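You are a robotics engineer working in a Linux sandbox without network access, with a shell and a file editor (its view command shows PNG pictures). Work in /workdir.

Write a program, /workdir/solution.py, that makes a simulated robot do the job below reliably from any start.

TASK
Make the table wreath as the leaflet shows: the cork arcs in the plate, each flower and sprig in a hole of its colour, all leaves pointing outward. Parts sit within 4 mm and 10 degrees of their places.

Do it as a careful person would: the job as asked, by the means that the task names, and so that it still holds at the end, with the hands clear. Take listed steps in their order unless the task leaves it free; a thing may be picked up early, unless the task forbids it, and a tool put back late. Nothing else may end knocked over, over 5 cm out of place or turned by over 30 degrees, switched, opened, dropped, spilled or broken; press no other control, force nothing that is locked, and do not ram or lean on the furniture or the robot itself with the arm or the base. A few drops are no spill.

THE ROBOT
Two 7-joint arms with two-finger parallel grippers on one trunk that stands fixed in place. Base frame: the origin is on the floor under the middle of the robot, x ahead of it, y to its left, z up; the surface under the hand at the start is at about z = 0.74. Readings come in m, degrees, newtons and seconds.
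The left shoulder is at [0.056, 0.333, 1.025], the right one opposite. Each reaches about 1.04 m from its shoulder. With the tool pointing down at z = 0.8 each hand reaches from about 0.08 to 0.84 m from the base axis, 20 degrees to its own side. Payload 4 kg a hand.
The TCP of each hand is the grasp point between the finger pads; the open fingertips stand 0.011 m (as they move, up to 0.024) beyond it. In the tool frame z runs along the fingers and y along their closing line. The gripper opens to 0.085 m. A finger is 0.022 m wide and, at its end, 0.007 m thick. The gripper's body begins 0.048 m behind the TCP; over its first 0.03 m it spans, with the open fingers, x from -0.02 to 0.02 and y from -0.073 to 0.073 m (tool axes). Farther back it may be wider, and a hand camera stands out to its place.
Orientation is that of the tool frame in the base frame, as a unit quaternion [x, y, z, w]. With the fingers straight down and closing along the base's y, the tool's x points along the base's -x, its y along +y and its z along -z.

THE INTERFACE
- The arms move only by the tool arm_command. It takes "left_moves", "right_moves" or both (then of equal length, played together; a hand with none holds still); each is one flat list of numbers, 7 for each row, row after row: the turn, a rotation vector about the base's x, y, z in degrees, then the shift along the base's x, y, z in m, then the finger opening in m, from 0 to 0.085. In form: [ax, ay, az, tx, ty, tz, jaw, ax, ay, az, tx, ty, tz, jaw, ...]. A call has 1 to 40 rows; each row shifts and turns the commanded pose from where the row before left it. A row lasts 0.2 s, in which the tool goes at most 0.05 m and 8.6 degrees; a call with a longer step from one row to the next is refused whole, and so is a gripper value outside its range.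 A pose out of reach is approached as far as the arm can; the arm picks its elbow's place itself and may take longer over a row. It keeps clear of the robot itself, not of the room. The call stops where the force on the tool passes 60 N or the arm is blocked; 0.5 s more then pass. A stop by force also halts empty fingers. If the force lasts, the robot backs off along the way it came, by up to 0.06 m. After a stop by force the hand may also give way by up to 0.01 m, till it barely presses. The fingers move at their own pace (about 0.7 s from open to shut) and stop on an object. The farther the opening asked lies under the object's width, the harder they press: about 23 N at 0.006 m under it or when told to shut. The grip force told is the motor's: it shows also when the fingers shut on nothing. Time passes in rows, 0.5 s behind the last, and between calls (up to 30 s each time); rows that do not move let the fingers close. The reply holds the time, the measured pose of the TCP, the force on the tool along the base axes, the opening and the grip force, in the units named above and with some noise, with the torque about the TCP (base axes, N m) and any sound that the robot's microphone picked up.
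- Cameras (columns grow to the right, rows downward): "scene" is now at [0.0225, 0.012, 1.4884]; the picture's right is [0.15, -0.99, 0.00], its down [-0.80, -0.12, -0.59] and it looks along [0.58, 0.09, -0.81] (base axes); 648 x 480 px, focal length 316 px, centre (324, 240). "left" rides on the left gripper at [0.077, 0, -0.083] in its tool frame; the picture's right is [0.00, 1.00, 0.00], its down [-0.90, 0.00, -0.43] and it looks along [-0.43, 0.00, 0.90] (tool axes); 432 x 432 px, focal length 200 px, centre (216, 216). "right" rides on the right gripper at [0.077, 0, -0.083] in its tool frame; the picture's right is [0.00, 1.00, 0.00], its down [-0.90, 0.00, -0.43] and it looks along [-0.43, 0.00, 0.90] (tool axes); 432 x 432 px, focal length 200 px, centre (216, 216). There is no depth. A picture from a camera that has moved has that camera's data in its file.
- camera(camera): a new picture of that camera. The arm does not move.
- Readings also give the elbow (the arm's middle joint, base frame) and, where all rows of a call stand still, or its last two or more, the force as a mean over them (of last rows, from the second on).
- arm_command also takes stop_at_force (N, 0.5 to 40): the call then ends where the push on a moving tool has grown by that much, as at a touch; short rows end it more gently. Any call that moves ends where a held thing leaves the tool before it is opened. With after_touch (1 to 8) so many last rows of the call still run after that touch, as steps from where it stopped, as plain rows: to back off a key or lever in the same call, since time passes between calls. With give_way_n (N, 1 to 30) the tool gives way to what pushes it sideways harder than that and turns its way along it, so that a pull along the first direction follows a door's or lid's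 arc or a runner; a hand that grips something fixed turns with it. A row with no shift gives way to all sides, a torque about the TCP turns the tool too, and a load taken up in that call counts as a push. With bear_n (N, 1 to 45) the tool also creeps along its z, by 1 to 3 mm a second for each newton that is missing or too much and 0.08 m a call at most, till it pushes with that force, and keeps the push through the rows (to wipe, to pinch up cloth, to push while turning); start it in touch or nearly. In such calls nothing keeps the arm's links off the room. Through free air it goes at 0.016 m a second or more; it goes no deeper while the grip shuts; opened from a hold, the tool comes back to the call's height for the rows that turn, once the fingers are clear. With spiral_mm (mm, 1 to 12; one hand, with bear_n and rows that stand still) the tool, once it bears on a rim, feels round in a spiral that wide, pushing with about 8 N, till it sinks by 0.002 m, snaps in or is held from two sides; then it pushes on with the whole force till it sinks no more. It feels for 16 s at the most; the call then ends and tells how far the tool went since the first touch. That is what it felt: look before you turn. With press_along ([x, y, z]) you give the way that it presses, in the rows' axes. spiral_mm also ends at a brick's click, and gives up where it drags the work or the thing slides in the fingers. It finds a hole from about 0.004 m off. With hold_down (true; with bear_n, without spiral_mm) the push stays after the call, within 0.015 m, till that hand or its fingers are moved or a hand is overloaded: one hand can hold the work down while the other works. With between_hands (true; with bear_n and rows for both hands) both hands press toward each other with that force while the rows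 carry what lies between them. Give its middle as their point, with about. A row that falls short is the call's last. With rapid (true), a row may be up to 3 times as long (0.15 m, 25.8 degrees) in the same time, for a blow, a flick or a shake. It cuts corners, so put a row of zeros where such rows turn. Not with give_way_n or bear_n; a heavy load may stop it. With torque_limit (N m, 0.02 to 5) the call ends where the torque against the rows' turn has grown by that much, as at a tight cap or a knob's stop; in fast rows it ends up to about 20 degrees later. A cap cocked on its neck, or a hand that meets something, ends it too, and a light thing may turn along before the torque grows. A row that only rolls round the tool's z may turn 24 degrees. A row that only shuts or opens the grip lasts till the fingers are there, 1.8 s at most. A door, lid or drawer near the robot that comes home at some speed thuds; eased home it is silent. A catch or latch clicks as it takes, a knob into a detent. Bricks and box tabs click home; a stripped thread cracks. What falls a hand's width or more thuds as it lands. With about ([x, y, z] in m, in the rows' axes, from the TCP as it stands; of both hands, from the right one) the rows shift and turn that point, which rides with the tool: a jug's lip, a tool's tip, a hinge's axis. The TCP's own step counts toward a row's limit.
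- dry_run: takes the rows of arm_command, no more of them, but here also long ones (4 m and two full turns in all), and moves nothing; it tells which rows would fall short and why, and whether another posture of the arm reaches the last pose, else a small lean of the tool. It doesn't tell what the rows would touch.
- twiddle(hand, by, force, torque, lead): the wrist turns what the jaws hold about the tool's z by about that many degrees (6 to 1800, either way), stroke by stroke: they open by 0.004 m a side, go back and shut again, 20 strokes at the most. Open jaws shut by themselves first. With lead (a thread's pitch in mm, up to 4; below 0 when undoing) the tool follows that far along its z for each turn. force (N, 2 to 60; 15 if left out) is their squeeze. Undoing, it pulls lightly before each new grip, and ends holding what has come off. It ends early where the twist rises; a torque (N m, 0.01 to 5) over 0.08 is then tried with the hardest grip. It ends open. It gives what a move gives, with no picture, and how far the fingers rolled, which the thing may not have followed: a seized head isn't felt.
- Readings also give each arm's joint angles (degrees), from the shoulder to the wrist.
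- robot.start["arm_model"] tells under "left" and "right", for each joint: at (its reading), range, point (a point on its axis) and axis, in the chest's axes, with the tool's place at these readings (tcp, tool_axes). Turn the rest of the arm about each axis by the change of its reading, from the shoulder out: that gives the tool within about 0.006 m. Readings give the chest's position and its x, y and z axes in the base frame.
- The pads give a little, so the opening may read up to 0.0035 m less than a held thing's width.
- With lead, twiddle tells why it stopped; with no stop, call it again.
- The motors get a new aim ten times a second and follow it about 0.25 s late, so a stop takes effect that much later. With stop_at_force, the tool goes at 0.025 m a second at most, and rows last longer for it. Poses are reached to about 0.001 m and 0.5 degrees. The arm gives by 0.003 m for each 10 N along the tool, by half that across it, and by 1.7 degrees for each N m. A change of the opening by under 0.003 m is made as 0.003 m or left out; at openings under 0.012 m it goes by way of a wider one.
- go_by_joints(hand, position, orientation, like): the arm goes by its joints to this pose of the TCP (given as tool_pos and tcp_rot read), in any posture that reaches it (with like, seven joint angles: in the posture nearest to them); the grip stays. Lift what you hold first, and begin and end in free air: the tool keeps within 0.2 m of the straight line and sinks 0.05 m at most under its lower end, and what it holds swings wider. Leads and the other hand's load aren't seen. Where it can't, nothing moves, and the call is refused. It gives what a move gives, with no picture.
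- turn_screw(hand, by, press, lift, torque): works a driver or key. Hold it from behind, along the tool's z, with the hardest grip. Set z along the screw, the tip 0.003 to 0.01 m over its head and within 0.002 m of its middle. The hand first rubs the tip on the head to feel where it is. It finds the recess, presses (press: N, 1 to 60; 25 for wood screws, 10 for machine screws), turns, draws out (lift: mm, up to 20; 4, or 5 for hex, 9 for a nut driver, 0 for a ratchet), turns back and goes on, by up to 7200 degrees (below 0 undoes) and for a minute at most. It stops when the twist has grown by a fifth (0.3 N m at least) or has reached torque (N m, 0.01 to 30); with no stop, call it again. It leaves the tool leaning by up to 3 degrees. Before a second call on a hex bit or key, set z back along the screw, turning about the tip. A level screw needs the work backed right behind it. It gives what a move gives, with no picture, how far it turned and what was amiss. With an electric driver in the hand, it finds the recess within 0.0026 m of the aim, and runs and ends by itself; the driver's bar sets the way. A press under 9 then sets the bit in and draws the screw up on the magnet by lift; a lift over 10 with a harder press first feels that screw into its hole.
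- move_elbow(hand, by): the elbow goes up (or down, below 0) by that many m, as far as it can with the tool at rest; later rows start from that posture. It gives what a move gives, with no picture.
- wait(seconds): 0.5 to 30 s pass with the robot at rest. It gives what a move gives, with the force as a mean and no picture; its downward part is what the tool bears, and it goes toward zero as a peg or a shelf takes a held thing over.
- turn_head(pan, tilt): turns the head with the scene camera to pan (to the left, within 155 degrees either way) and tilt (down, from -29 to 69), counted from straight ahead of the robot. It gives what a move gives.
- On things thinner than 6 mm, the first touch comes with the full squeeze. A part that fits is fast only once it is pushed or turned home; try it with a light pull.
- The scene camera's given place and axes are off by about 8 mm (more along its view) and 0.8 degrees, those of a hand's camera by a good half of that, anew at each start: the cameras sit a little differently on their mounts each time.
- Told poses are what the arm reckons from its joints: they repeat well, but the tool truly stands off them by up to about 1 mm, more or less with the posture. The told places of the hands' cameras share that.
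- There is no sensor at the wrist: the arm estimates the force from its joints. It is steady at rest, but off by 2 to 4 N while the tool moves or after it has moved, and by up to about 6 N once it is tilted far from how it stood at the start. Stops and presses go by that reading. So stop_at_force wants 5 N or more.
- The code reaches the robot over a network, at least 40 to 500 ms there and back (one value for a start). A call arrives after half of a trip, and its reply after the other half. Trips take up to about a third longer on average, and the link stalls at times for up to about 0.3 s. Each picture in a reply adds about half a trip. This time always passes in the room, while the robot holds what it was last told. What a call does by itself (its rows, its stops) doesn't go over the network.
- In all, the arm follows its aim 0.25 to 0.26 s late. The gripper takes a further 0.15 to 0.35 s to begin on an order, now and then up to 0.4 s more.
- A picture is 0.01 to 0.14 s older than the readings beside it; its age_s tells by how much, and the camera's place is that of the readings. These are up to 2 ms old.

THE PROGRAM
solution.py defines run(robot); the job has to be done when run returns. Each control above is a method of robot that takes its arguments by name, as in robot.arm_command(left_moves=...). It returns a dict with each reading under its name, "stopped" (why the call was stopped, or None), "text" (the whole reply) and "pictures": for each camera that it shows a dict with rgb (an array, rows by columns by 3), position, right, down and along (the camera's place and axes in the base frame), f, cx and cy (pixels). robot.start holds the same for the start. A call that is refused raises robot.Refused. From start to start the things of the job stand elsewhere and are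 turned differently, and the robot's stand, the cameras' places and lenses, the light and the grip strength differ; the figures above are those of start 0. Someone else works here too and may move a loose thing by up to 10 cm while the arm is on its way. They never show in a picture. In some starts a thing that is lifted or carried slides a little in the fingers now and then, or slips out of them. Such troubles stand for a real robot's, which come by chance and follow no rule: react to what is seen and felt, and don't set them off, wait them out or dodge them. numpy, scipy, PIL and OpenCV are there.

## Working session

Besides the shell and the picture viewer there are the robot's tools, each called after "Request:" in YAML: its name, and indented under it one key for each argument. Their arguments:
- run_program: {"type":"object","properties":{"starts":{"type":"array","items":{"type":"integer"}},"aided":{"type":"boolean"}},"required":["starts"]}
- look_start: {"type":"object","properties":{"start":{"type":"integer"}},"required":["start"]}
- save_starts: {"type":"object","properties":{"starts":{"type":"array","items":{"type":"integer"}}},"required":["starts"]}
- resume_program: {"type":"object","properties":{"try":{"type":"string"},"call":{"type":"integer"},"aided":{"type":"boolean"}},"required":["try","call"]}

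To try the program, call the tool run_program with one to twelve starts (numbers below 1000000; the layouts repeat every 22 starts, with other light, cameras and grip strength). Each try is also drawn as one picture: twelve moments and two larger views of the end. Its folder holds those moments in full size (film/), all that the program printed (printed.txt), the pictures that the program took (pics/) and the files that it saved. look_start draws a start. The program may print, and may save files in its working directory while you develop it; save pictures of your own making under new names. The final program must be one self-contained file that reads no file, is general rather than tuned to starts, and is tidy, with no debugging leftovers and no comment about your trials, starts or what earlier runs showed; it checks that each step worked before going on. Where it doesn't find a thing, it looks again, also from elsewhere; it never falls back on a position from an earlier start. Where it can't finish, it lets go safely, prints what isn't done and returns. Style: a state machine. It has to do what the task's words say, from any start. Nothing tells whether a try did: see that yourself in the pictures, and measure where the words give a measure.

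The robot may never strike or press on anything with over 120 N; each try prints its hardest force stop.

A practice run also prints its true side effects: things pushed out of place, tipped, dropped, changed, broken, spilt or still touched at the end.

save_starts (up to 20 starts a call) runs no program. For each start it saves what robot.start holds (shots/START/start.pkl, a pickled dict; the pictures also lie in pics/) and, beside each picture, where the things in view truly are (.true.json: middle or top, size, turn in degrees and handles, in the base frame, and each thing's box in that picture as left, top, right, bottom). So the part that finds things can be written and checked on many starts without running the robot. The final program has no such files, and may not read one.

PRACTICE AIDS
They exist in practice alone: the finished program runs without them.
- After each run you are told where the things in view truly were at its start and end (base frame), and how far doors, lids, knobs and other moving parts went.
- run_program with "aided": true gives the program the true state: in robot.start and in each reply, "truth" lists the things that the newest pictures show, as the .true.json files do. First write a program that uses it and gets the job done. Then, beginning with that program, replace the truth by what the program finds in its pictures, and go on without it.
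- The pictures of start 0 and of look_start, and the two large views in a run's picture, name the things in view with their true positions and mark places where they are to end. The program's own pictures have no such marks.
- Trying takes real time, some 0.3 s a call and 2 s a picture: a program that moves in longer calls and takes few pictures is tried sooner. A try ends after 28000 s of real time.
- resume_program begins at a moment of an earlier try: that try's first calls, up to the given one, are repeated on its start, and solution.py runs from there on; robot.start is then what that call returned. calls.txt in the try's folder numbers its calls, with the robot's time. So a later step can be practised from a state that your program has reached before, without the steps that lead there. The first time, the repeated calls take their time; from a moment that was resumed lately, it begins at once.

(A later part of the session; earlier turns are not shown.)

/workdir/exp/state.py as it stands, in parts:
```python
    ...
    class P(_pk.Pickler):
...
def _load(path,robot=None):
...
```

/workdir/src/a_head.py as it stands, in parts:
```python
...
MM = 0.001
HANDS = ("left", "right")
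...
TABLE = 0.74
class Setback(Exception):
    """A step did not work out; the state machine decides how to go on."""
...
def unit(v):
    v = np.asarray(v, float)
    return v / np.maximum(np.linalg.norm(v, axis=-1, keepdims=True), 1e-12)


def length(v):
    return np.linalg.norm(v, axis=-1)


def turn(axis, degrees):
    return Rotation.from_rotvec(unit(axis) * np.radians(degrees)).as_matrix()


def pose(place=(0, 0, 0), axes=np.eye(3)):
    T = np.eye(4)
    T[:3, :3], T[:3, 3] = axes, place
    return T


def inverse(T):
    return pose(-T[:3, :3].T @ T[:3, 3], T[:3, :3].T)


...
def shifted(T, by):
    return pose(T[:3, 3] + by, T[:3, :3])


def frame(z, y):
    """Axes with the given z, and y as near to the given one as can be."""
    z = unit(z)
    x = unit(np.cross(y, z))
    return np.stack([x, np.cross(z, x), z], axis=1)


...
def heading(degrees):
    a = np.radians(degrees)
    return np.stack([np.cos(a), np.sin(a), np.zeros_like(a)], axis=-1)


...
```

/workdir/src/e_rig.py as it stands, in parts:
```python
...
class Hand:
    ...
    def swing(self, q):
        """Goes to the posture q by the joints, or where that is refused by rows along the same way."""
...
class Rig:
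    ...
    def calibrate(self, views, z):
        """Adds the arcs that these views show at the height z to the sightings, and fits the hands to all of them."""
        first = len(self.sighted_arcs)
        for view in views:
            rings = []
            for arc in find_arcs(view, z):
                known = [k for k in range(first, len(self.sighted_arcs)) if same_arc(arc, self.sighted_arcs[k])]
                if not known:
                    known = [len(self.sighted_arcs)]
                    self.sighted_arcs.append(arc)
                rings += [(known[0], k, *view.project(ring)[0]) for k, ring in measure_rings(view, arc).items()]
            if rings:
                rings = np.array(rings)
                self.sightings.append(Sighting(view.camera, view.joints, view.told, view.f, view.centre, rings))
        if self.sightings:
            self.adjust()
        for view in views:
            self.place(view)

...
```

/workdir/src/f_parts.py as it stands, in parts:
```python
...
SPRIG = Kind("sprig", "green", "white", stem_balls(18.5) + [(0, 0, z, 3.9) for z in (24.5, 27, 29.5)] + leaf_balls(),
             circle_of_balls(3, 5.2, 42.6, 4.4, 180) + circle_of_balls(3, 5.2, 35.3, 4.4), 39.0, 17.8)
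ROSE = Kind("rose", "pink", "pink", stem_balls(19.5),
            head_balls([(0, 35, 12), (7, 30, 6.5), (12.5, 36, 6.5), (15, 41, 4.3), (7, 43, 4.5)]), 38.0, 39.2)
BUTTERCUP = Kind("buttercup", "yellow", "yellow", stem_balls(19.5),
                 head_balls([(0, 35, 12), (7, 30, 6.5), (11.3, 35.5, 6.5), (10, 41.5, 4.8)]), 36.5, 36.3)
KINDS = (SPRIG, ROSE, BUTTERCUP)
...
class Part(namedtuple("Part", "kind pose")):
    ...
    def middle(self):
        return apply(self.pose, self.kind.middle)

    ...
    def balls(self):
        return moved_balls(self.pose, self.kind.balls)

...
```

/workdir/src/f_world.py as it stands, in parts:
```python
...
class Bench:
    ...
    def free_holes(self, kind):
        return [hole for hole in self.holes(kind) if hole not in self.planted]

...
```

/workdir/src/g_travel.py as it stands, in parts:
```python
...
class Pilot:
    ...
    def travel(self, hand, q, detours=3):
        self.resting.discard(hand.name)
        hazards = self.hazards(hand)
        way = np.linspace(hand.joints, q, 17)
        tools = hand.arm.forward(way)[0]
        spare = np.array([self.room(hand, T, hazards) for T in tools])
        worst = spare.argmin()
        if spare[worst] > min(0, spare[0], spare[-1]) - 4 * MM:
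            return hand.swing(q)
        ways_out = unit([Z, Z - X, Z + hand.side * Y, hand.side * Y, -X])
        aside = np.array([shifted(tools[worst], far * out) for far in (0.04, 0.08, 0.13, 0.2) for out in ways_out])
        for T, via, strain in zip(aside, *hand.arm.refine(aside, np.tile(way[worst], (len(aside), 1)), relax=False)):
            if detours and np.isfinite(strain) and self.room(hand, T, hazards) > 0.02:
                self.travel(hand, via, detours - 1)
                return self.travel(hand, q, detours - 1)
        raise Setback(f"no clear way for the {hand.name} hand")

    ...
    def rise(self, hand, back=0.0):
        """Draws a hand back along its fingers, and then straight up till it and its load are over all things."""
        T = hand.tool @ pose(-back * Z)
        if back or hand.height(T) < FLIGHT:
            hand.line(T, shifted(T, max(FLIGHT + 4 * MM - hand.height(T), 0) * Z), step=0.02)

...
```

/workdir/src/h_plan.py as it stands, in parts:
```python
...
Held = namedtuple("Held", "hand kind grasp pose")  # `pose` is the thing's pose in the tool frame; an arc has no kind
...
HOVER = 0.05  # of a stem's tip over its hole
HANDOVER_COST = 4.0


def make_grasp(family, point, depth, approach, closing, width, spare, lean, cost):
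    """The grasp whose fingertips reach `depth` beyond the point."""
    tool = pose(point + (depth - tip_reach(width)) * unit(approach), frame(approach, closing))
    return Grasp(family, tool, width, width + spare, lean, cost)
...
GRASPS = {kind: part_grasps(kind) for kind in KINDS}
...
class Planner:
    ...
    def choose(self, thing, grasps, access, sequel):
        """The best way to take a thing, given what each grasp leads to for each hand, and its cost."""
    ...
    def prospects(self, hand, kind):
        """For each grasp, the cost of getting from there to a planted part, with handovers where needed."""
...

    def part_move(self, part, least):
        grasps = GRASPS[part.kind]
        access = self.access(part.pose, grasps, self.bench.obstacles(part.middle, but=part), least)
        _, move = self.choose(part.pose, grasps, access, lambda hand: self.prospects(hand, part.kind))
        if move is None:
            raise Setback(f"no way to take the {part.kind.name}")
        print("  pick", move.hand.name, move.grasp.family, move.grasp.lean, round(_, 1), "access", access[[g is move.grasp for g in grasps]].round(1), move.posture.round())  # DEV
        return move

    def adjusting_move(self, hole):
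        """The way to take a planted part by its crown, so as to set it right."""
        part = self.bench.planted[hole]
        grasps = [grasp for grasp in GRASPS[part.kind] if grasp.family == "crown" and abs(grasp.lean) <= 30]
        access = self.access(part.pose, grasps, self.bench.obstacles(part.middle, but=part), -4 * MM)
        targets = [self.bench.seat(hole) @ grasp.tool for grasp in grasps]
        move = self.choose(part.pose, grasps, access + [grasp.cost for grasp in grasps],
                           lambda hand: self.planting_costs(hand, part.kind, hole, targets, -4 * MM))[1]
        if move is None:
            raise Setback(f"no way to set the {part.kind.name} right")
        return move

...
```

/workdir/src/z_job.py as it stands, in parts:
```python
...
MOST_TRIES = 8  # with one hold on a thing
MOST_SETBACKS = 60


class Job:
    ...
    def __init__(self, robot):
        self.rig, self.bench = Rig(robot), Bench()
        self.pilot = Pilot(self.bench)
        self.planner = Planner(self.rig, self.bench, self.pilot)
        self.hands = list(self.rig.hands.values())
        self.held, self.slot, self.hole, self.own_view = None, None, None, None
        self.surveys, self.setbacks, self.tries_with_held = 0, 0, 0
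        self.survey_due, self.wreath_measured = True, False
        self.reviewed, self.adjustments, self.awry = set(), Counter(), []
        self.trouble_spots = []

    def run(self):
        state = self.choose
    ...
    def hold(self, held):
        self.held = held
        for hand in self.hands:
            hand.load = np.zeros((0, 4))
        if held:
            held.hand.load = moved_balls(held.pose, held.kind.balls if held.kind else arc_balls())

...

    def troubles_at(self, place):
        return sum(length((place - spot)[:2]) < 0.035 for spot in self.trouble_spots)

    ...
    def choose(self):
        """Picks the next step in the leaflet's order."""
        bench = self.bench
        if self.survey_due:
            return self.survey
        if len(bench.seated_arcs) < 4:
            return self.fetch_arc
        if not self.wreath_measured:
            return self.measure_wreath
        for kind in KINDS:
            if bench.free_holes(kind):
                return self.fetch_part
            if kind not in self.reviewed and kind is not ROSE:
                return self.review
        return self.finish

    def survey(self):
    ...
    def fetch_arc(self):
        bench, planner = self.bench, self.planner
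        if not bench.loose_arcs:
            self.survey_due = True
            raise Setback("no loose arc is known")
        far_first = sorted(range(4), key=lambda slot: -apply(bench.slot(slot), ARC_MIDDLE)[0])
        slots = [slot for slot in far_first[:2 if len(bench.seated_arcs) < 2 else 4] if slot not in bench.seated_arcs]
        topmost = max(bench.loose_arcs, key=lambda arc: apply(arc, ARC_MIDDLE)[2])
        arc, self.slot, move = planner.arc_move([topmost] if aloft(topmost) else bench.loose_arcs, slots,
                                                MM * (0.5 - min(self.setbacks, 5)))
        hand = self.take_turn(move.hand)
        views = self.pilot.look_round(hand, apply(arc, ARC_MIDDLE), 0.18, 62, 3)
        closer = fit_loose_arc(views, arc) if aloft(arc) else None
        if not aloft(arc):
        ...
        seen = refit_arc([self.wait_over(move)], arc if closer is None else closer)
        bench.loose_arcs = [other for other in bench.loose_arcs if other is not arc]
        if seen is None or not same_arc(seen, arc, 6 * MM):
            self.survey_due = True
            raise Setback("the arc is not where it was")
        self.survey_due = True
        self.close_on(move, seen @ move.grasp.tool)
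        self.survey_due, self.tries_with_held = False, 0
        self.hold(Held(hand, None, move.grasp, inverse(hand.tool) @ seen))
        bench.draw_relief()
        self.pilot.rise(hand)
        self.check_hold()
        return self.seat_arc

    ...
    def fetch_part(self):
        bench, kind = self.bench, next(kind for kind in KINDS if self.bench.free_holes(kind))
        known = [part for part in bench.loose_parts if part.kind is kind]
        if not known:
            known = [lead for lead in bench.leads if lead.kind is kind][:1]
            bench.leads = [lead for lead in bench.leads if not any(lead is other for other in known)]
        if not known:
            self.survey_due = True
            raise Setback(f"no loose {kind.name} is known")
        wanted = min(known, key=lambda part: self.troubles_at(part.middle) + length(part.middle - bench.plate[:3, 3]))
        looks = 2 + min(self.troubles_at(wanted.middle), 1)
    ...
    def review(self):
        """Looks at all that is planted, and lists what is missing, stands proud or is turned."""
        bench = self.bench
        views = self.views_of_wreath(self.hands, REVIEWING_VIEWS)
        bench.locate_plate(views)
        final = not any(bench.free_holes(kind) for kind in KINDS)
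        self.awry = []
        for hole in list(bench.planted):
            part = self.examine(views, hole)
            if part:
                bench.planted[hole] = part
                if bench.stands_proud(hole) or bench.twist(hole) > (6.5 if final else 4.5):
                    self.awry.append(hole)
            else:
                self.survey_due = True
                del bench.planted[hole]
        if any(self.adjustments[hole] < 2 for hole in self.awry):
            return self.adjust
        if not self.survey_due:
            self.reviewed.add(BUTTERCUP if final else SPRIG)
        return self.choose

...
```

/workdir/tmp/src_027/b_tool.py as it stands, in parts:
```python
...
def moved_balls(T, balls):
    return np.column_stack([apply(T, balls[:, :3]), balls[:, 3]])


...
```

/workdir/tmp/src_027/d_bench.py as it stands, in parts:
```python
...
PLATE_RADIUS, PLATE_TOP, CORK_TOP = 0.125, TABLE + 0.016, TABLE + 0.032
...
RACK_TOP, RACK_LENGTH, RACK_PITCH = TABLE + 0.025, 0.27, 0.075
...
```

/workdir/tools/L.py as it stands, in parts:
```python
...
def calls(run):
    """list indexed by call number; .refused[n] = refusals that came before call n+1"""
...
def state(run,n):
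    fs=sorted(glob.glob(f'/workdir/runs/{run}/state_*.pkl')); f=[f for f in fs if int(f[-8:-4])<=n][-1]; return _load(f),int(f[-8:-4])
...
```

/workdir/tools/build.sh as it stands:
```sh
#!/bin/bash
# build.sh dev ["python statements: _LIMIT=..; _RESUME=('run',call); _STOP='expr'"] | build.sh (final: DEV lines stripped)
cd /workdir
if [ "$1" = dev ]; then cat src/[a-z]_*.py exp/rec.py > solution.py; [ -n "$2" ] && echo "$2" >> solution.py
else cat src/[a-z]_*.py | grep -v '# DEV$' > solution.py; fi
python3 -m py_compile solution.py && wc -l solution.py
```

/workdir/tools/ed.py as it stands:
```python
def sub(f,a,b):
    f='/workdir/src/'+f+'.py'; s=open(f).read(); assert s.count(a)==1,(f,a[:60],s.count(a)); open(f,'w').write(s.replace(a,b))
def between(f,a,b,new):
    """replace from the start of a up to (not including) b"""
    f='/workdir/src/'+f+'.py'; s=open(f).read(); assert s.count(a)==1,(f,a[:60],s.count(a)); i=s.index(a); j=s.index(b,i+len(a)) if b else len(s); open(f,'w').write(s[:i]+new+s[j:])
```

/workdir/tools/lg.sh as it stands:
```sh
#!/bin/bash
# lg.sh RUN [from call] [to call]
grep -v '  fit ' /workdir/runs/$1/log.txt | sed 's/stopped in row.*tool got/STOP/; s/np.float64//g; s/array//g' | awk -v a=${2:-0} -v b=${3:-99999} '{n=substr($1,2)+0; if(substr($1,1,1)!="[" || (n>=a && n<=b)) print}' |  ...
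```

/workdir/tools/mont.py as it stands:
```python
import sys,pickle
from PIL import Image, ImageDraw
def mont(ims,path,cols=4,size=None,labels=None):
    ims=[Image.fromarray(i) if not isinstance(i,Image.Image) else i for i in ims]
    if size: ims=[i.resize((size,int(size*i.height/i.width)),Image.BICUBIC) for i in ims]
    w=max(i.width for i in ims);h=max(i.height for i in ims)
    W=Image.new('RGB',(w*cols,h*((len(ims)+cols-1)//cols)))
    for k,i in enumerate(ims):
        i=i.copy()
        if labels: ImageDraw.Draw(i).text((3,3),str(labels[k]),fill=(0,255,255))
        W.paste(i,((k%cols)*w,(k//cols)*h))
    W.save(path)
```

```bash
cd /workdir && python3 - <<'E'
import sys; sys.path.insert(0,'tools')
from ed import *
sub('g_travel','''        worst = spare.argmin()
        if spare[worst] > min(0, spare[0], spare[-1]) - 4 * MM:
            return hand.swing(q)
''','''        worst, places = spare.argmin(), tools[:, :3, 3]
        if spare[worst] > min(0, spare[0], spare[-1]) - 4 * MM:
            # On a way that bulges or sags far, the arm would pick another one of its own: such a way goes in legs.
            bulge = length(places - np.linspace(places[0], places[-1], len(places))).max()
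            sag = places[[0, -1], 2].min() - places[:, 2].min()
            legs = int(np.ceil(np.sqrt(max(bulge / 0.11, sag / 0.025, 1))))
            for posture in np.linspace(way[0], q, legs + 1)[1:]:
                hand.swing(posture)
            return
''')
E
cat > tmp/lying.py <<'E'
import sys; sys.path.insert(0,'tools')
from L import *
out={}
for run in sorted(os.listdir('runs')):
    if not run.startswith(('026','027','028','029')): continue
    fs=sorted(glob.glob(f'runs/{run}/state_*.pkl'))
    for f in fs[::2]:
        try: j=_load(f)
        except Exception as e: break
        for p in j.bench.loose_parts:
            if p.tilt>25: out[(run,p.kind.name,*np.round(p.middle[:2]/0.03))]=(p.kind.name,p.pose)
for k,(n,T) in out.items():
    kind=[x for x in KINDS if x.name==n][0]; p=Part(kind,T)
    print(k[0],n,p.middle.round(3),round(p.tilt),T[2,:3].round(2),round((p.balls[:,2]-p.balls[:,3]).min()-TABLE,4))
pickle.dump(list(out.values()),open('tmp/lying.pkl','wb'))
E
python3 tmp/lying.py | sort -k2,2 | head -100; grep -n "SEARCH_X\s*,\|SEARCH_X =" src/*.py | head -3; sed -n '/^class Part/,/^def /p' src/f_parts.py | head -50
```

```text
src/d_bench.py:150:SEARCH_X, SEARCH_Y = (0.15, 1.0), (-0.7, 0.75)
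src/d_bench.py:154:    return level_grid(np.arange(*SEARCH_X, step), np.arange(*SEARCH_Y, step), z)
src/f_world.py:135:        grid = level_grid(np.arange(*SEARCH_X, 4 * MM), self.plate[1, 3] + np.arange(-0.55, 0.55, 4 * MM), TABLE + 0.02)
class Part(namedtuple("Part", "kind pose")):
    @property
    def middle(self):
        return apply(self.pose, self.kind.middle)

    @property
    def balls(self):
        return moved_balls(self.pose, self.kind.balls)

    @property
    def centre(self):
        return self.balls[:, :3].mean(0)
    tilt = property(lambda self: angle_between(self.pose[:3, 2], Z))  # DEV


def solid(mask):
```

```bash
cd /workdir && cat exp/state.py; python3 - <<'E'
import sys; sys.path.insert(0,'tools')
from L import *
print(_load('runs/029_start49/state_0718.pkl').bench.loose_parts[-1].tilt)
E
python3 tmp/lying.py 2>&1 | tail -3
```

```text
import pickle as _pk
def _dump(job,path):
    G=globals(); robot=job.rig.robot
    class P(_pk.Pickler):
        def persistent_id(s,o):
            if o is robot: return ('robot',0)
            if isinstance(o,Kind): return ('kind',o.name)
            if isinstance(o,View) or o is job.bench.relief and o is not None: return ('none',0)
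            if isinstance(o,type) and G.get(o.__name__) is o and o.__module__==Job.__module__: return ('cls',o.__name__)
            if isinstance(o,dict) and o is job.rig.readings and o.get('pictures'): return ('dict',_pk.dumps({k:v for k,v in o.items() if k!='pictures'}).hex())
    with open(path,'wb') as f: P(f).dump(job)
def _load(path,robot=None):
    G=globals()
    class U(_pk.Unpickler):
        def persistent_load(s,p):
            return robot if p[0]=='robot' else {k.name:k for k in KINDS}[p[1]] if p[0]=='kind' else None if p[0]=='none' else G[p[1]] if p[0]=='cls' else _pk.loads(bytes.fromhex(p[1]))
    job=U(open(path,'rb')).load()
    if job.bench.plate is not None: job.bench.draw_relief()
    job.planner.tables={}
    return job
def draw(view,parts,near,half=0.06,size=240,carrier=np.eye(4)):
    c,d=view.project(apply(carrier,near)); r=half*view.f/d; k=size/2/r
    im=cv2.warpAffine(view.rgb.clip(0,255).astype(np.uint8),np.array([[k,0,size/2-k*c[0]],[0,k,size/2-k*c[1]]]),(size,size),flags=cv2.INTER_CUBIC)
    for p in parts:
        b=moved_balls(carrier,p.balls); px,dd=view.project(b[:,:3])
        for grp,col in ((p.kind.green,(0,255,255)),(~p.kind.green,(255,0,255))):
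            m=np.zeros((size,size),np.uint8)
            for u,z,rr in zip(px[grp],dd[grp],b[grp,3]): cv2.circle(m,tuple(np.round(((u-c)*k+size/2)*16).astype(int).tolist()),int(rr*view.f/z*k*16),1,-1,shift=4)
            cv2.drawContours(im,cv2.findContours(m,cv2.RETR_EXTERNAL,cv2.CHAIN_APPROX_NONE)[0],-1,col,1)
    return im
def sil(s,P,half=0.045,size=260,near=None):
    """silhouette support with model overlay"""
    c,l=s.project((apply(P,[0.018*s.kind.leafy,0,0.026]) if near is None else near)[None]); c=c[0]; k=size/2/(half*s.f/l[0,2]); M=np.array([[k,0,size/2-k*c[0]],[0,k,size/2-k*c[1]]])
    g,w=(cv2.warpAffine(x,M,(size,size)) for x in s.support)
    im=np.full((size,size,3),60,np.uint8); im[g<-0.5]=(0,0,0); im[w>0.5]=(110,110,160); im[g>0.5]=(0,130,0)
    px,l=s.project(apply(P,s.kind.balls[:,:3]))
    for grp,col in ((s.kind.green,(0,255,255)),(~s.kind.green,(255,0,255))):
        m=np.zeros((size,size),np.uint8)
        for u,z,rr in zip(px[grp],l[grp,2],s.kind.balls[grp,3]): cv2.circle(m,tuple(np.round(((u-c)*k+size/2)*16).astype(int).tolist()),int(rr*s.f/z*k*16),1,-1,shift=4)
        cv2.drawContours(im,cv2.findContours(m,cv2.RETR_EXTERNAL,cv2.CHAIN_APPROX_NONE)[0],-1,col,1)
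    for o in s.outlines[0]: cv2.circle(im,tuple(np.round((o-c)*k+size/2).astype(int).tolist()),1,(255,255,0),-1)
    return im
def _show(tag,sils,P):
    from PIL import Image
    k=sils[0].kind; near=apply(P,[0.018*k.leafy,0,0.026]); row=[]
    for s in sils: row+=[draw(s.view,[Part(k,P)],near,0.045,160,s.view.pose@inverse(s.camera)),sil(s,P,size=160)]
    if _N[0]: Image.fromarray(np.hstack(row)).save('show_%04d_%s.png'%(_N[0].n,tag))
_N=[None]
def _truth(near,bench=None):
    T=getattr(_N[0],'truth',None) or []
    t=min([t for t in T if 'cork' not in t['name'] and 'plate' not in t['name']],key=lambda t:length(t['centre']-near),default=None)
    if t is None or length(t['centre']-near)>0.02: return ''
    yaw=t['yaw']; out='TRUE %s %s'%(t['centre'],{k:v for k,v in t.items() if 'tilt' in k or 'lean' in k})
    pl=[p for p in T if 'plate' in p['name']]
    if bench and pl and 'sprig' in t['name']:
        a=bearing(np.array(t['centre'])-pl[0]['centre']); out+=' twist %.1f'%wrap(yaw-(11.25+45*round((a-11.25-pl[0]['yaw'])/45)+pl[0]['yaw']))
    return out
def _held(s,sights):
    if _N[0]:
        with open('held.pkl','ab') as f: _pk.dump(dict(n=_N[0].n,kind=s.held.kind.name,family=s.held.grasp.family,width=s.held.grasp.width,prior=s.held.pose,hand=s.held.hand.name,sights=[(v.n,v.camera,v.pose,np.packbits(v.raw_blocked),s.rig.gains[v.camera],t) for v,t in sights],parts=[(p.kind.name,p.pose) for p in [*s.bench.loose_parts,*s.bench.planted.values()]],leaflet=s.bench.leaflet),f)Traceback (most recent call last):
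  File "<stdin>", line 3, in <module>
NameError: name '_load' is not defined. Did you mean: 'float'?
```

```bash
cd /workdir && sed -i 's/^from L import \*/from L import *\nfrom L import _load/' tmp/lying.py && python3 tmp/lying.py | sort -k2,2 | head -90
```

```text
027_start22 buttercup [0.4   0.351 0.756] 90 [-1.    0.    0.01] -0.0014
027_start25 buttercup [0.589 0.175 0.757] 61 [-0.88  0.    0.48] -0.0016
027_start41 buttercup [0.478 0.601 0.752] 180 [-0. -0. -1.] 0.0015
027_start41 buttercup [0.585 0.596 0.763] 127 [-0.8  0.  -0.6] 0.0074
027_start42 buttercup [0.474 0.277 0.759] 65 [-0.91  0.    0.41] 0.0017
027_start43 buttercup [0.505 0.209 0.759] 104 [-0.97 -0.   -0.25] 0.0018
027_start43 buttercup [0.509 0.228 0.758] 56 [-0.83  0.    0.56] -0.0035
027_start43 buttercup [0.556 0.242 0.759] 88 [-1.   -0.    0.03] 0.0007
027_start43 buttercup [0.667 0.415 0.777] 29 [-0.48  0.    0.88] 0.0048
028_start23 buttercup [ 0.694 -0.047  0.773] 27 [-0.45 -0.    0.89] -0.0
028_start23 buttercup [0.494 0.432 0.774] 32 [-0.53  0.    0.85] 0.0026
028_start23 buttercup [0.662 0.239 0.774] 165 [-0.25  0.   -0.97] 0.022
028_start26 buttercup [0.781 0.419 0.772] 39 [-0.62  0.    0.78] 0.0031
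028_start27 buttercup [0.254 0.573 0.776] 26 [-0.44  0.    0.9 ] 0.003
028_start32 buttercup [0.713 0.524 0.774] 32 [-0.54  0.    0.84] 0.003
028_start36 buttercup [0.386 0.347 0.774] 25 [-0.43  0.    0.9 ] 0.0005
028_start36 buttercup [0.76  0.382 0.774] 29 [-0.48  0.    0.88] 0.0016
029_start40 buttercup [0.713 0.388 0.772] 44 [-0.7   0.    0.72] 0.005
029_start44 buttercup [0.4   0.351 0.758] 90 [-1.    0.    0.01] 0.0001
029_start47 buttercup [0.588 0.175 0.758] 62 [-0.89  0.    0.46] -0.0005
029_start64 buttercup [0.471 0.272 0.76 ] 73 [-0.95  0.    0.3 ] 0.0022
027_start41 rose [0.614 0.196 0.752] 177 [-0.05  0.   -1.  ] 0.0019
028_start23 rose [0.638 0.437 0.769] 127 [-0.8   0.   -0.61] 0.0106
028_start26 rose [0.516 0.118 0.751] 178 [-0.03  0.   -1.  ] 0.0015
028_start27 rose [0.248 0.504 0.778] 33 [-0.54  0.    0.84] 0.006
029_start40 rose [0.577 0.142 0.75 ] 178 [-0.03 -0.   -1.  ] 0.0008
029_start40 rose [0.593 0.434 0.768] 131 [-0.75  0.   -0.66] 0.0104
029_start44 rose [0.477 0.292 0.785] 158 [-0.38 -0.   -0.93] 0.032
029_start44 rose [0.691 0.455 0.75 ] 178 [-0.03  0.   -1.  ] 0.0
029_start49 rose [0.254 0.438 0.761] 59 [-0.86  0.    0.51] -0.0
027_start22 sprig [ 0.28  -0.18   0.747] 90 [ 0.58 -0.82 -0.01] -0.0026
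027_start22 sprig [ 0.369 -0.278  0.744] 77 [0.77 0.59 0.22] -0.0066
027_start22 sprig [ 0.548 -0.272  0.765] 51 [-0.03  0.78  0.62] -0.003
027_start22 sprig [ 0.581 -0.084  0.749] 79 [0.59 0.79 0.19] -0.0013
027_start22 sprig [ 0.66  -0.132  0.748] 80 [0.58 0.8  0.18] -0.0024
027_start22 sprig [ 0.671 -0.137  0.749] 79 [0.57 0.8  0.19] -0.0019
027_start22 sprig [0.311 0.033 0.75 ] 79 [0.61 0.77 0.19] -0.0006
027_start25 sprig [ 0.27  -0.336  0.751] 77 [0.62 0.75 0.22] -0.0001
027_start25 sprig [ 0.271 -0.469  0.774] 35 [-0.58 -0.05  0.82] -0.0068
027_start25 sprig [ 0.496 -0.479  0.747] 81 [0.53 0.83 0.15] -0.0048
027_start25 sprig [ 0.642 -0.524  0.748] 77 [0.59 0.77 0.23] -0.0037
027_start25 sprig [ 0.718 -0.399  0.748] 78 [0.6  0.77 0.21] -0.0027
027_start27 sprig [ 0.248 -0.139  0.747] 90 [ 0.56 -0.83 -0.  ] -0.0028
027_start27 sprig [ 0.253 -0.295  0.748] 81 [0.64 0.75 0.16] -0.002
027_start27 sprig [ 0.257 -0.293  0.751] 79 [0.68 0.71 0.19] 0.0013
027_start27 sprig [ 0.39  -0.32   0.747] 81 [0.58 0.8  0.15] -0.0031
027_start27 sprig [ 0.464 -0.184  0.798] 32 [-0.52  0.08  0.85] 0.0202
027_start27 sprig [ 0.492 -0.305  0.748] 79 [0.57 0.8  0.18] -0.0028
027_start27 sprig [ 0.52  -0.097  0.749] 80 [0.59 0.79 0.18] -0.0011
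027_start27 sprig [ 0.573 -0.124  0.75 ] 79 [0.52 0.83 0.19] -0.0026
027_start27 sprig [ 0.675 -0.308  0.748] 78 [0.61 0.77 0.22] -0.0027
027_start41 sprig [ 0.29 -0.01  0.75] 79 [0.6  0.78 0.19] -0.0002
027_start41 sprig [ 0.353 -0.106  0.748] 80 [0.61 0.78 0.17] -0.0019
027_start41 sprig [ 0.633 -0.216  0.748] 79 [0.6  0.77 0.19] -0.0021
027_start41 sprig [ 0.643 -0.339  0.746] 77 [0.7  0.67 0.22] -0.0046
027_start42 sprig [ 0.425 -0.315  0.757] 66 [0.3  0.86 0.41] -0.002
027_start42 sprig [ 0.477 -0.393  0.749] 80 [0.63 0.75 0.17] -0.0012
027_start42 sprig [ 0.713 -0.279  0.762] 54 [0.06 0.8  0.59] -0.0034
027_start42 sprig [ 0.786 -0.348  0.748] 81 [0.57 0.81 0.15] -0.0029
027_start43 sprig [ 0.375 -0.27   0.748] 79 [0.63 0.75 0.18] -0.0019
027_start43 sprig [ 0.375 -0.27   0.749] 78 [0.65 0.74 0.21] -0.0017
027_start43 sprig [ 0.4   -0.487  0.748] 77 [0.63 0.75 0.22] -0.0023
027_start43 sprig [ 0.51  -0.514  0.748] 78 [0.67 0.71 0.22] -0.003
027_start43 sprig [ 0.642 -0.285  0.75 ] 79 [ 0.51 -0.84  0.19] -0.002
027_start43 sprig [ 0.642 -0.285  0.75 ] 79 [ 0.57 -0.8   0.19] -0.0009
027_start43 sprig [ 0.688 -0.473  0.749] 79 [ 0.62 -0.76  0.2 ] -0.0009
028_start23 sprig [ 0.367 -0.443  0.752] 72 [ 0.72 -0.62  0.31] -0.0021
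028_start23 sprig [ 0.385 -0.322  0.771] 114 [-0.76 -0.5  -0.41] -0.0068
028_start23 sprig [ 0.427 -0.323  0.77 ] 68 [-0.09  0.93  0.37] 0.0011
028_start23 sprig [ 0.446 -0.351  0.77 ] 35 [0.38 0.43 0.82] -0.0023
028_start23 sprig [ 0.448 -0.282  0.764] 135 [-0.3  -0.64 -0.71] 0.0075
028_start23 sprig [ 0.457 -0.343  0.78 ] 48 [-0.43 -0.6   0.67] 0.0022
028_start23 sprig [ 0.515 -0.461  0.784] 100 [-0.77  0.62 -0.17] 0.0026
028_start23 sprig [ 0.549 -0.288  0.763] 82 [ 0.44 -0.89  0.14] 0.0101
028_start23 sprig [ 0.551 -0.43   0.752] 78 [0.67 0.72 0.2 ] 0.0017
028_start23 sprig [ 0.556 -0.289  0.758] 79 [ 0.73 -0.65  0.2 ] 0.0085
028_start23 sprig [ 0.593 -0.491  0.796] 87 [-0.84  0.54  0.06] 0.009
028_start23 sprig [ 0.595 -0.508  0.758] 75 [0.82 0.5  0.27] 0.0055
028_start23 sprig [ 0.619 -0.512  0.793] 89 [-0.87 -0.49  0.02] 0.0043
028_start23 sprig [ 0.678 -0.345  0.795] 79 [-0.96  0.2   0.19] 0.0
028_start23 sprig [ 0.685 -0.36   0.779] 110 [-0.77  0.54 -0.34] 0.0006
028_start23 sprig [ 0.689 -0.288  0.776] 33 [0.5  0.22 0.84] 0.0033
028_start23 sprig [ 0.879 -0.321  0.758] 78 [0.62 0.76 0.21] 0.008
028_start23 sprig [ 0.885 -0.32   0.755] 77 [0.57 0.79 0.23] 0.0041
028_start26 sprig [ 0.305 -0.317  0.751] 77 [0.61 0.76 0.22] 0.0003
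028_start26 sprig [ 0.319 -0.451  0.747] 74 [0.85 0.45 0.27] -0.0053
028_start26 sprig [ 0.499 -0.323  0.769] 41 [-0.24  0.61  0.75] -0.0021
028_start26 sprig [ 0.543 -0.423  0.752] 80 [0.94 0.3  0.17] 0.0031
028_start26 sprig [ 0.545 -0.458  0.747] 81 [ 0.93 -0.34  0.15] -0.0019
028_start26 sprig [ 0.678 -0.439  0.749] 78 [0.55 0.81 0.2 ] -0.0026
```

```bash
cd /workdir && cat > tmp/mc.py <<'E'
import sys; sys.path.insert(0,'tools')
from L import *
import L, io, contextlib, time
j,k=state('029_start49',718); b=j.bench; P=j.planner
rng=np.random.default_rng(0)
def lying(kind,up):
    # up = world z in the part's frame
    R=frame(up,Y if abs(up[1])<0.9 else X).T
    return R
cases=[(ROSE,[-0.86,0,0.51]),(BUTTERCUP,[-0.88,0,0.47]),(BUTTERCUP,[-1,0,0.01]),(ROSE,[-0.02,0,-1]),(SPRIG,[0.59,0.79,0.19]),(SPRIG,[0.57,-0.8,0.19])]
if not b.free_holes(SPRIG):
    for h in [(0,0),(2,2)]: b.planted.pop(h,None)
print({k.name:b.free_holes(k) for k in KINDS})
res={}
for kind,up in cases:
  for where in ('rack','plate'):
    r=[]; t0=time.time()
    for trial in range(14):
        R=turn(Z,rng.uniform(0,360))@lying(kind,unit(up))
        T=pose((0,0,0),R); bl=moved_balls(T,kind.balls); T[2,3]=TABLE-(bl[:,2]-bl[:,3]).min()
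        if not kind.leafy and up[2]>-0.9: T[:3,:3]=frame(R[:,2],np.cross(Z,R[:,2]))
        bl=moved_balls(T,kind.balls); gap=rng.uniform(0,3)*MM
        if where=='rack':
            low=bl[bl[:,2]<RACK_TOP+bl[:,3]]
            T[:2,3]=(rng.uniform(0.35,0.5),0.4093-gap-(low[:,1]+low[:,3]).max())
        else:
            a=heading(rng.uniform(-60,120)); low=bl[bl[:,2]<PLATE_TOP+bl[:,3]]
            T[:2,3]=(b.plate[:3,3]+a*(PLATE_RADIUS+gap-(low[:,:3]*(1,1,0)@a-low[:,3]).min()))[:2]
        part=Part(kind,T); b.loose_parts=[part]
        others=np.concatenate([p.balls for p in b.planted.values()])
        if (cdist(part.balls[:,:3],others[:,:3])-part.balls[:,3:]-others[:,3]).min()<-2*MM: continue
        out='-'
        for c,least in (('o',0.5),('t',-2.5),('x',-5.5)):
            try:
                with contextlib.redirect_stdout(io.StringIO()): m=P.part_move(part,least*MM)
                out=c; break
            except Setback: pass
        r.append(out)
    print(kind.name,up,where,''.join(r),round(time.time()-t0))
E
python3 tmp/mc.py
```

```text
{'sprig': [(0, 0), (2, 2)], 'rose': [(3, 1)], 'buttercup': [(0, 3), (3, 3), (2, 3), (1, 3)]}
rose [-0.86, 0, 0.51] rack t---txt-x-oo-- 4
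rose [-0.86, 0, 0.51] plate t--x-o--xxxt-- 4
buttercup [-0.88, 0, 0.47] rack ---t-oo---o--- 6
buttercup [-0.88, 0, 0.47] plate o--xx-x----o-o 3
buttercup [-1, 0, 0.01] rack xotttooxtxtoxo 3
buttercup [-1, 0, 0.01] plate ooooxxootoooot 3
rose [-0.02, 0, -1] rack oooooooooooooo 3
rose [-0.02, 0, -1] plate xoooootootxoo 4
sprig [0.59, 0.79, 0.19] rack oooooooooooooo 3
sprig [0.59, 0.79, 0.19] plate ooooooooxxxoo 3
sprig [0.57, -0.8, 0.19] rack oooooooooooooo 3
sprig [0.57, -0.8, 0.19] plate oo-xotoxxooooo 3
```

```bash
cd /workdir && python3 - <<'E'
import sys; sys.path.insert(0,'tools')
from ed import *
between('h_plan','    def part_move(self, part, least):','    def adjusting_move','''    def part_move(self, part, least):
        """The way to take a loose part: as squarely as the things next to it allow."""
        grasps, obstacles = GRASPS[part.kind], self.bench.obstacles(part.middle, but=part)
        for spin, by in LEEWAY:
            thing = shifted(part.pose, by) @ pose(axes=turn(Z, spin))
            access = self.access(thing, grasps, obstacles, least) if not (spin and part.kind.leafy) else np.inf
            if np.isfinite(access).any():
                _, move = self.choose(thing, grasps, access, lambda hand: self.prospects(hand, part.kind))
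                if move:
                    print("  pick", move.hand.name, move.grasp.family, move.grasp.lean, round(_, 1), "access", access[[g is move.grasp for g in grasps]].round(1), move.posture.round(), spin, (by / MM).round())  # DEV
                    return move._replace(grasp=move.grasp._replace(tool=inverse(part.pose) @ move.target))
        raise Setback(f"no way to take the {part.kind.name}")

''')
sub('h_plan','''HANDOVER_COST = 4.0
''','''HANDOVER_COST = 4.0
# Turns about a flower's stem and shifts that a grasp may be off by, the least first.
LEEWAY = sorted(((spin, MM * (aside + lift * Z)) for spin in (0, -8, 8, 15) for lift in (0, 3, 6)
                 for aside in (0 * X, *(4.5 * heading(np.arange(0, 360, 45.0))))),
                key=lambda leeway: abs(leeway[0]) / 5 + length(leeway[1]) / MM)
''')
E
python3 tmp/mc.py
```

```text
Still running in the background as job /tmp/bash_jobs.1000/dbeeba5be047 (pid 11705).
```

```bash
cat /tmp/bash_jobs.1000/dbeeba5be047/stdout; sleep 120; cat /tmp/bash_jobs.1000/dbeeba5be047/stdout
```

```text
{'sprig': [(0, 0), (2, 2)], 'rose': [(3, 1)], 'buttercup': [(0, 3), (3, 3), (2, 3), (1, 3)]}
rose [-0.86, 0, 0.51] rack oooooooooooooo 21
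rose [-0.86, 0, 0.51] plate ooxooox-otoo-x 169
buttercup [-0.88, 0, 0.47] rack txtooootttotox 131
buttercup [-0.88, 0, 0.47] plate ox-xoxo-o-toxo 196
buttercup [-1, 0, 0.01] rack ooooooototooto 51
buttercup [-1, 0, 0.01] plate oooooxoooooooo 38
rose [-0.02, 0, -1] rack oooooooooooooo 3
rose [-0.02, 0, -1] plate ooooooooooooo 24
sprig [0.59, 0.79, 0.19] rack oooooooooooooo 4
sprig [0.59, 0.79, 0.19] plate oooooooottxoo 24
sprig [0.57, -0.8, 0.19] rack oooooooooooooo 4
sprig [0.57, -0.8, 0.19] plate ooxxoooxoooooo 29
```

```bash
cd /workdir && python3 - <<'E'
import sys; sys.path.insert(0,'tools')
from ed import *
sub('z_job','''MOST_SETBACKS = 60
''','''MOST_SEARCHES = 5  # in vain, for one thing
MOST_SETBACKS = 60
''')
sub('z_job','''        self.held, self.slot, self.hole, self.own_view = None, None, None, None
''','''        self.held, self.slot, self.kind, self.hole, self.own_view = None, None, None, None, None
''')
sub('z_job','''        self.trouble_spots = []

    def run''','''        self.trouble_spots, self.searches = [], Counter()

    def run''')
sub('z_job','''        if len(bench.seated_arcs) < 4:
            return self.fetch_arc
        if not self.wreath_measured:
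            return self.measure_wreath
        for kind in KINDS:
            if bench.free_holes(kind):
                return self.fetch_part
            if kind not in self.reviewed and kind is not ROSE:
                return self.review
''','''        if len(bench.seated_arcs) < 4:
            return self.fetch_arc if self.searches["arc"] <= MOST_SEARCHES else self.finish
        if not self.wreath_measured:
            return self.measure_wreath
        for kind in KINDS:
            self.kind = kind
            if bench.free_holes(kind) and self.searches[kind.name] <= MOST_SEARCHES:
                return self.fetch_part
            if kind not in self.reviewed and kind is not ROSE:
                return self.review
''')
sub('z_job','''        if not bench.loose_arcs:
            self.survey_due = True
            raise Setback("no loose arc is known")
''','''        if not bench.loose_arcs:
            self.search_for("arc")
''')
sub('z_job','''        if not known:
            self.survey_due = True
            raise Setback(f"no loose {kind.name} is known")
''','''        if not known:
            self.search_for(kind.name)
''')
sub('z_job','''        bench, kind = self.bench, next(kind for kind in KINDS if self.bench.free_holes(kind))
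''','''        bench, kind = self.bench, self.kind
''')
sub('z_job','''    def troubles_at(self, place):''','''    def search_for(self, name):
        self.searches[name] += 1
        self.survey_due = True
        raise Setback(f"no loose {name} is known")

    def troubles_at(self, place):''')
sub('z_job','''        final = not any(bench.free_holes(kind) for kind in KINDS)
        self.awry = []
''','''        self.awry = []
''')
sub('z_job','(6.5 if final else 4.5)','(4.5 if self.kind is SPRIG else 6.5)')
sub('z_job','''            self.reviewed.add(BUTTERCUP if final else SPRIG)''','''            self.reviewed.add(self.kind)''')
sub('z_job','''        self.hold(Held(hand, None, move.grasp, inverse(hand.tool) @ seen))
''','''        self.hold(Held(hand, None, move.grasp, inverse(hand.tool) @ seen))
        self.searches["arc"] = 0
''')
sub('z_job','''        self.tries_with_held = 0
        self.pilot.rise(move.hand)
''','''        self.tries_with_held = self.searches[kind.name] = 0
        self.pilot.rise(move.hand)
''')
E
cat >> exp/state.py <<'E'

_load0=_load
def _load(path,robot=None):
    job=_load0(path,robot)
    if not hasattr(job,'searches'): job.searches=Counter(); job.kind=None
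    return job
E
tools/build.sh dev "_LIMIT=1700; _STOP='job.setbacks>30 or len(job.bench.free_holes(ROSE))==0'; _RESUME=('029_start49',702)"; python3 tools/lint.py
```

```text
2489 solution.py
UNDEFINED top end
UNDEFINED top depth
UNDEFINED top radius
UNDEFINED top z
UNDEFINED top kind
2412 lines
```

Request:
resume_program:
  try: "029_start49"
  call: 702
  aided: true

```text
start 49: the program ran to its end; ended at 2009 s after 106 calls; force stops 0; side effects: none; picture: runs/030_start49/film.png
truly, at the start (base frame, m): wreath plate middle [0.416, 0.132, 0.748], turned -90.0 degrees; cork arc middle [0.228, 0.133, 0.752], turned 91.0 degrees; cork arc middle [0.525, 0.309, 0.752], turned -1.0 degrees; cork arc middle [0.321, -0.074, 0.752], turned -169.0 degrees; cork arc middle [0.546, -0.061, 0.752], turned 177.0 degrees; paper rose middle [0.247, 0.504, 0.765], turned -177.0 degrees; paper buttercup middle [0.383, 0.506, 0.771], turned 114.0 degrees; paper buttercup middle [0.601, 0.448, 0.765], turned -157.0 degrees; paper rose middle [0.39, 0.334, 0.765], turned 29.0 degrees; paper buttercup middle [0.253, 0.578, 0.765], turned 164.0 degrees; paper rose middle [0.297, 0.353, 0.765], turned -160.0 degrees; paper rose middle [0.596, 0.556, 0.765], turned 1.0 degrees; paper buttercup middle [0.441, 0.581, 0.765], turned 88.0 degrees; leaf sprig middle [0.272, -0.15, 0.762], turned 14.0 degrees; leaf sprig middle [0.382, -0.295, 0.761], turned 74.0 degrees; leaf sprig middle [0.238, -0.274, 0.761], turned 91.0 degrees
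truly, at the end (base frame, m): wreath plate middle [0.416, 0.132, 0.748], turned -90.0 degrees; cork arc middle [0.356, 0.071, 0.76], turned 136.0 degrees; cork arc middle [0.475, 0.193, 0.76], turned -45.0 degrees; cork arc middle [0.477, 0.072, 0.76], turned -135.0 degrees; cork arc middle [0.354, 0.192, 0.76], turned 46.0 degrees; paper rose middle [0.47, 0.054, 0.778], turned -9.0 degrees; paper buttercup middle [0.383, 0.506, 0.771], turned 114.0 degrees; paper buttercup middle [0.601, 0.448, 0.765], turned -157.0 degrees; paper rose middle [0.493, 0.185, 0.778], turned -24.0 degrees; paper buttercup middle [0.253, 0.578, 0.765], turned 164.0 degrees; paper rose middle [0.361, 0.21, 0.778], turned -143.0 degrees; paper rose middle [0.338, 0.079, 0.778], turned -81.0 degrees; paper buttercup middle [0.441, 0.581, 0.765], turned 88.0 degrees; leaf sprig middle [0.442, 0.011, 0.775], turned -77.0 degrees; leaf sprig middle [0.295, 0.106, 0.775], turned -168.0 degrees; leaf sprig middle [0.52, 0.064, 0.775], turned -33.0 degrees
[708] fetch_part: the rose is not where it was | [719] fetch_part: the fingers did not get round the crown | [734] fetch_part: the fingers did not get round the crown | [751] fetch_part: the fingers did not get round the crown | limit real 176
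```

```bash
cd /workdir && W=200 tools/lg.sh 030_start49 702 860 | grep -v 'shift\|File\|^  \|lead\|yaws\|aside\| fit ' | head -50; python3 - <<'E'
import sys; sys.path.insert(0,'tools')
from L import *
c=calls('030_start49')
for n in range(712,780):
    nm,kw,o=c[n]
    if nm=='camera': print(n,[(t['centre'],t.get('tilt')) for t in o['truth'] if 'rose' in t['name'] and t['centre'][1]>0.3])
    elif nm!='go_by_joints': print(n,nm,*[(o[h+'_tool_pos'],o[h+'_opening'],o[h+'_grasp_force'],o[h+'_wrist_force']) for h in HANDS if h+'_moves' in kw],o['stopped'] and o['stopped'][:30],o.get('heard'))
E
```

```text
[702 t1740 r0] fetch_part
[708 t1759 r13] fetch_part: the rose is not where it was
[708 t1759 r13] fetch_part
[712 t1774 r28]   pick right crown -45 13.3 access [1.8] [ 74.  60. -23.  52.  44.  54.  15.] 0 [0. 0. 6.]
[717 t1792 r35]   part rose [0.2534 0.4386 0.7607] 59 [548.27   0.86   0.01] [-0.1 -0.2 -0.2] [ 0.2 -3.1  1.9]
[719 t1795 r37] fetch_part: the fingers did not get round the crown
[719 t1795 r37] fetch_part
[727 t1815 r52]   pick right crown 45 16.9 access [2.2] [  82.   57.    0.   54.   19.   47. -153.] 0 [0. 0. 6.]
[732 t1836 r61]   part rose [0.2536 0.4383 0.7605] 59 [568.61   0.86   0.  ] [-0.  0. -0.] [ 0.3 -2.4  1.5]
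[734 t1840 r63] fetch_part: the fingers did not get round the crown
[734 t1840 r63] fetch_part
[742 t1862 r75]   pick right crown -45 26.2 access [11.1] [ 70.  65. -27.  38.  33.  64.  20.] 15 [0. 0. 0.]
[748 t1878 r82]   part rose [0.2534 0.4385 0.7604] 59 [533.14   0.85   0.02] [-0.1 -0.1 -0.2] [ 0.6 -2.5  1.6]
[751 t1884 r85] fetch_part: the fingers did not get round the crown
[752 t1886 r86] fetch_part
[761 t1909 r99]   pick left crown -90 23.0 access [11.8] [-75.  25.  -8. 132. -27.  49. -14.] 8 [0. 0. 0.]
[764 t1918 r102]   part rose [0.2534 0.4382 0.7607] 59 [708.86   0.89   0.02] [ 0.1  0.1 -0. ] [ 0.8 -5.1  2.8]
[772 t1930 r110]   gripped crown 0.0383 11.4 [-1.1  0.9  1.5]
[773 t1932 r111] hand_over
[773 t1932 r118]   handover crown 0 0.9 0.2 [-10.  55. -34.  92. -48.  59. -20.] [ 18.   9. -40. 121.  56.  37.  56.]
[779 t1950 r130]   held  tip [0. 0. 0.] [0.85 0.  ] [0.   0.01] mid [-0.6 -0.1 13.2] moved [-0.8  0.3  1.5] [-3.8 -0.4 -0.9]
[787 t1963 r138]   gripped crown 0.038 13.0 [-0.1 -0.5 -0.3]
[789 t1967 r140] inspect
[798 t1988 r158]   held  tip [-0.   0.2  0. ] [0.59 0.03] [0.03 0.02 0.03 0.03] mid [ 1.2 -0.  14.1] moved [0.8 0.4 0. ] [ 0.2 -1.3  1.9]
[798 t1988 r159] plant
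[801 t1997 r166]   rings (3, 1) 4 2 [ 0.4 -1.3] [ 0.8 -1.6]
[804 t2003 r172]   over -1.0 None slide 0.0 lateral [ 0.  -0.1  1. ] [0. 0. 0.]
[806 t2007 r174] check_planted
[808 t2009 r176]   examine (3, 1) rose [0.85 0.02] [-0.6 -0.4  0.4] 0.0 0.0 TRUE [0.47, 0.054, 0.778] {'tilt': 0}
Traceback (most recent call last):
KeyError: 'stop condition'
[808 t2009 r176] END {'go_by_joints': (41, 85), 'camera': (27, 20), 'arm_command': (38, 39)} cpu 35
712 [([0.252, 0.45, 0.754], 59)]
714 arm_command ([0.3399, -0.4999, 0.9998], 0.0521, 0.1, [1.7, -0.1, -0.1]) None None
717 [([0.252, 0.45, 0.754], 59)]
718 arm_command ([0.2385, 0.4222, 0.8446], 0.0521, 0.1, [0.7, -0.1, -0.3]) None None
719 arm_command ([0.2269, 0.409, 0.8749], 0.0521, 0.0, [0.3, -0.9, 0.5]) None None
723 [([0.252, 0.45, 0.754], 59)]
725 [([0.252, 0.45, 0.754], 59)]
727 [([0.252, 0.45, 0.754], 59)]
729 arm_command ([0.34, -0.4998, 0.9999], 0.0521, 0.1, [-0.2, -0.6, 0.5]) None None
732 [([0.252, 0.45, 0.754], 59)]
733 arm_command ([0.2378, 0.421, 0.8412], 0.0521, 0.1, [0.0, -0.3, -0.2]) None None
734 arm_command ([0.2269, 0.4083, 0.8721], 0.0521, 0.1, [1.3, -0.9, -1.0]) None None
738 [([0.252, 0.45, 0.754], 59)]
740 [([0.252, 0.45, 0.754], 59)]
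742 [([0.252, 0.45, 0.754], 59)]
744 arm_command ([0.3399, -0.5002, 0.9998], 0.0521, 0.1, [1.1, -1.2, 1.3]) None None
748 [([0.252, 0.45, 0.754], 59)]
749 arm_command ([0.246, 0.4234, 0.8065], 0.0521, 0.1, [0.8, -0.1, -0.6]) None None
750 arm_command ([0.2517, 0.4348, 0.7781], 0.0525, 1.7, [-0.3, -2.7, 4.7]) None None
751 arm_command ([0.2445, 0.4238, 0.8467], 0.0521, 0.1, [0.3, -1.1, 0.5]) None None
752 arm_command ([0.2446, 0.4235, 0.8514], 0.0521, 0.0, [0.6, -0.6, -0.2]) None None
757 [([0.252, 0.45, 0.754], 59)]
759 [([0.252, 0.45, 0.754], 59)]
761 [([0.252, 0.45, 0.754], 59)]
762 arm_command ([0.2551, 0.4283, 0.8689], 0.0521, 0.0, [-2.1, -1.4, -1.1]) None None
764 [([0.252, 0.45, 0.754], 59)]
765 arm_command ([0.2373, 0.4604, 0.8013], 0.0521, 0.0, [-1.8, -0.5, -0.1]) None None
766 arm_command ([0.2482, 0.4453, 0.7728], 0.0521, 0.1, [-3.6, 0.9, 1.8]) None None
767 arm_command ([0.2482, 0.4453, 0.7728], 0.0521, 0.2, [-3.7, 0.9, 2.0]) None None
768 arm_command ([0.2485, 0.4453, 0.7727], 0.0525, 0.1, [-4.6, 1.3, 4.8]) None None
769 arm_command ([0.2488, 0.4452, 0.7727], 0.0525, 0.7, [-4.9, 1.5, 5.5]) None None
770 arm_command ([0.2492, 0.4453, 0.7727], 0.0528, 1.3, [-4.6, 1.6, 8.1]) None None
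771 arm_command ([0.2502, 0.444, 0.7704], 0.0389, 2.7, [-0.9, 0.1, 0.6]) None None
772 arm_command ([0.2501, 0.444, 0.7705], 0.0383, 11.4, [-2.1, -0.4, -1.0]) None None
773 arm_command ([0.2507, 0.4427, 0.851], 0.0383, 10.9, [-1.4, -0.4, -1.9]) None None
776 arm_command ([0.3402, -0.5001, 0.9999], 0.0521, 0.0, [-0.1, 0.9, 1.8]) None None
778 []
779 []
```

```bash
cd /workdir && python3 - <<'E'
import sys; sys.path.insert(0,'tools')
from L import *
c=calls('030_start49')
for n in (718,733): print([l for l in c[n][2]['text'].split('\n') if not l.startswith(('left_','chest','head'))])
# which postures fell short in all runs?
for run in sorted(os.listdir('runs')):
    if not run.startswith(('026','027','028','029','030')): continue
    c=calls(run)
    for i,(n,kw,o) in enumerate(c):
        if n=='arm_command' and ('short' in o['text'] or 'reach' in o['text']):
            h='left' if 'left_moves' in kw else 'right'
            print(run,i,h,np.round(o[h+'_joint angles']),o[h+'_elbow'],o[h+'_tool_pos'],[l for l in o['text'].split('\n') if 'short' in l or 'reach' in l][0][:110])
E
```

```text
['t: 1793.5', 'right_tool_pos: [0.2385, 0.4222, 0.8446]', 'right_tcp_rot: [0.49, 0.838, 0.236, 0.05]', 'right_wrist_force: [0.7, -0.1, -0.3]', 'right_wrist_torque: [0.24, -0.02, 0.2]', 'right_opening: 0.0521', 'right_grasp_force: 0.1', 'right_joint angles: [74.4, 61.1, -22.1, 53.4, 46.1, 51.3, 13.0]', 'right_elbow: [0.1641, 0.022, 1.2301]', 'right hand out of reach, approached as far as the arm can: row 2 (row 2: the arm would meet the other arm; short by 0.017 m and 1.0 degrees)', "right joints allow a turn about the tool's z of: [210.0, -170.0]"]
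['t: 1838.0', 'right_tool_pos: [0.2378, 0.421, 0.8412]', 'right_tcp_rot: [0.84, -0.485, 0.046, -0.239]', 'right_wrist_force: [0.0, -0.3, -0.2]', 'right_wrist_torque: [0.26, -0.28, 0.11]', 'right_opening: 0.0521', 'right_grasp_force: 0.1', 'right_joint angles: [84.0, 58.6, 3.5, 55.7, 17.9, 43.3, -153.4]', 'right_elbow: [0.103, 0.027, 1.2437]', 'right hand out of reach, approached as far as the arm can: row 2 (row 2: the arm would meet the other arm; short by 0.013 m and 1.0 degrees)', "right joints allow a turn about the tool's z of: [40.0, -350.0]"]
030_start49 718 right [ 74.  61. -22.  53.  46.  51.  13.] [0.1641, 0.022, 1.2301] [0.2385, 0.4222, 0.8446] right hand out of reach, approached as far as the arm can: row 2 (row 2: the arm would meet the other arm; sho
030_start49 733 right [  84.   59.    4.   56.   18.   43. -153.] [0.103, 0.027, 1.2437] [0.2378, 0.421, 0.8412] right hand out of reach, approached as far as the arm can: row 2 (row 2: the arm would meet the other arm; sho
```

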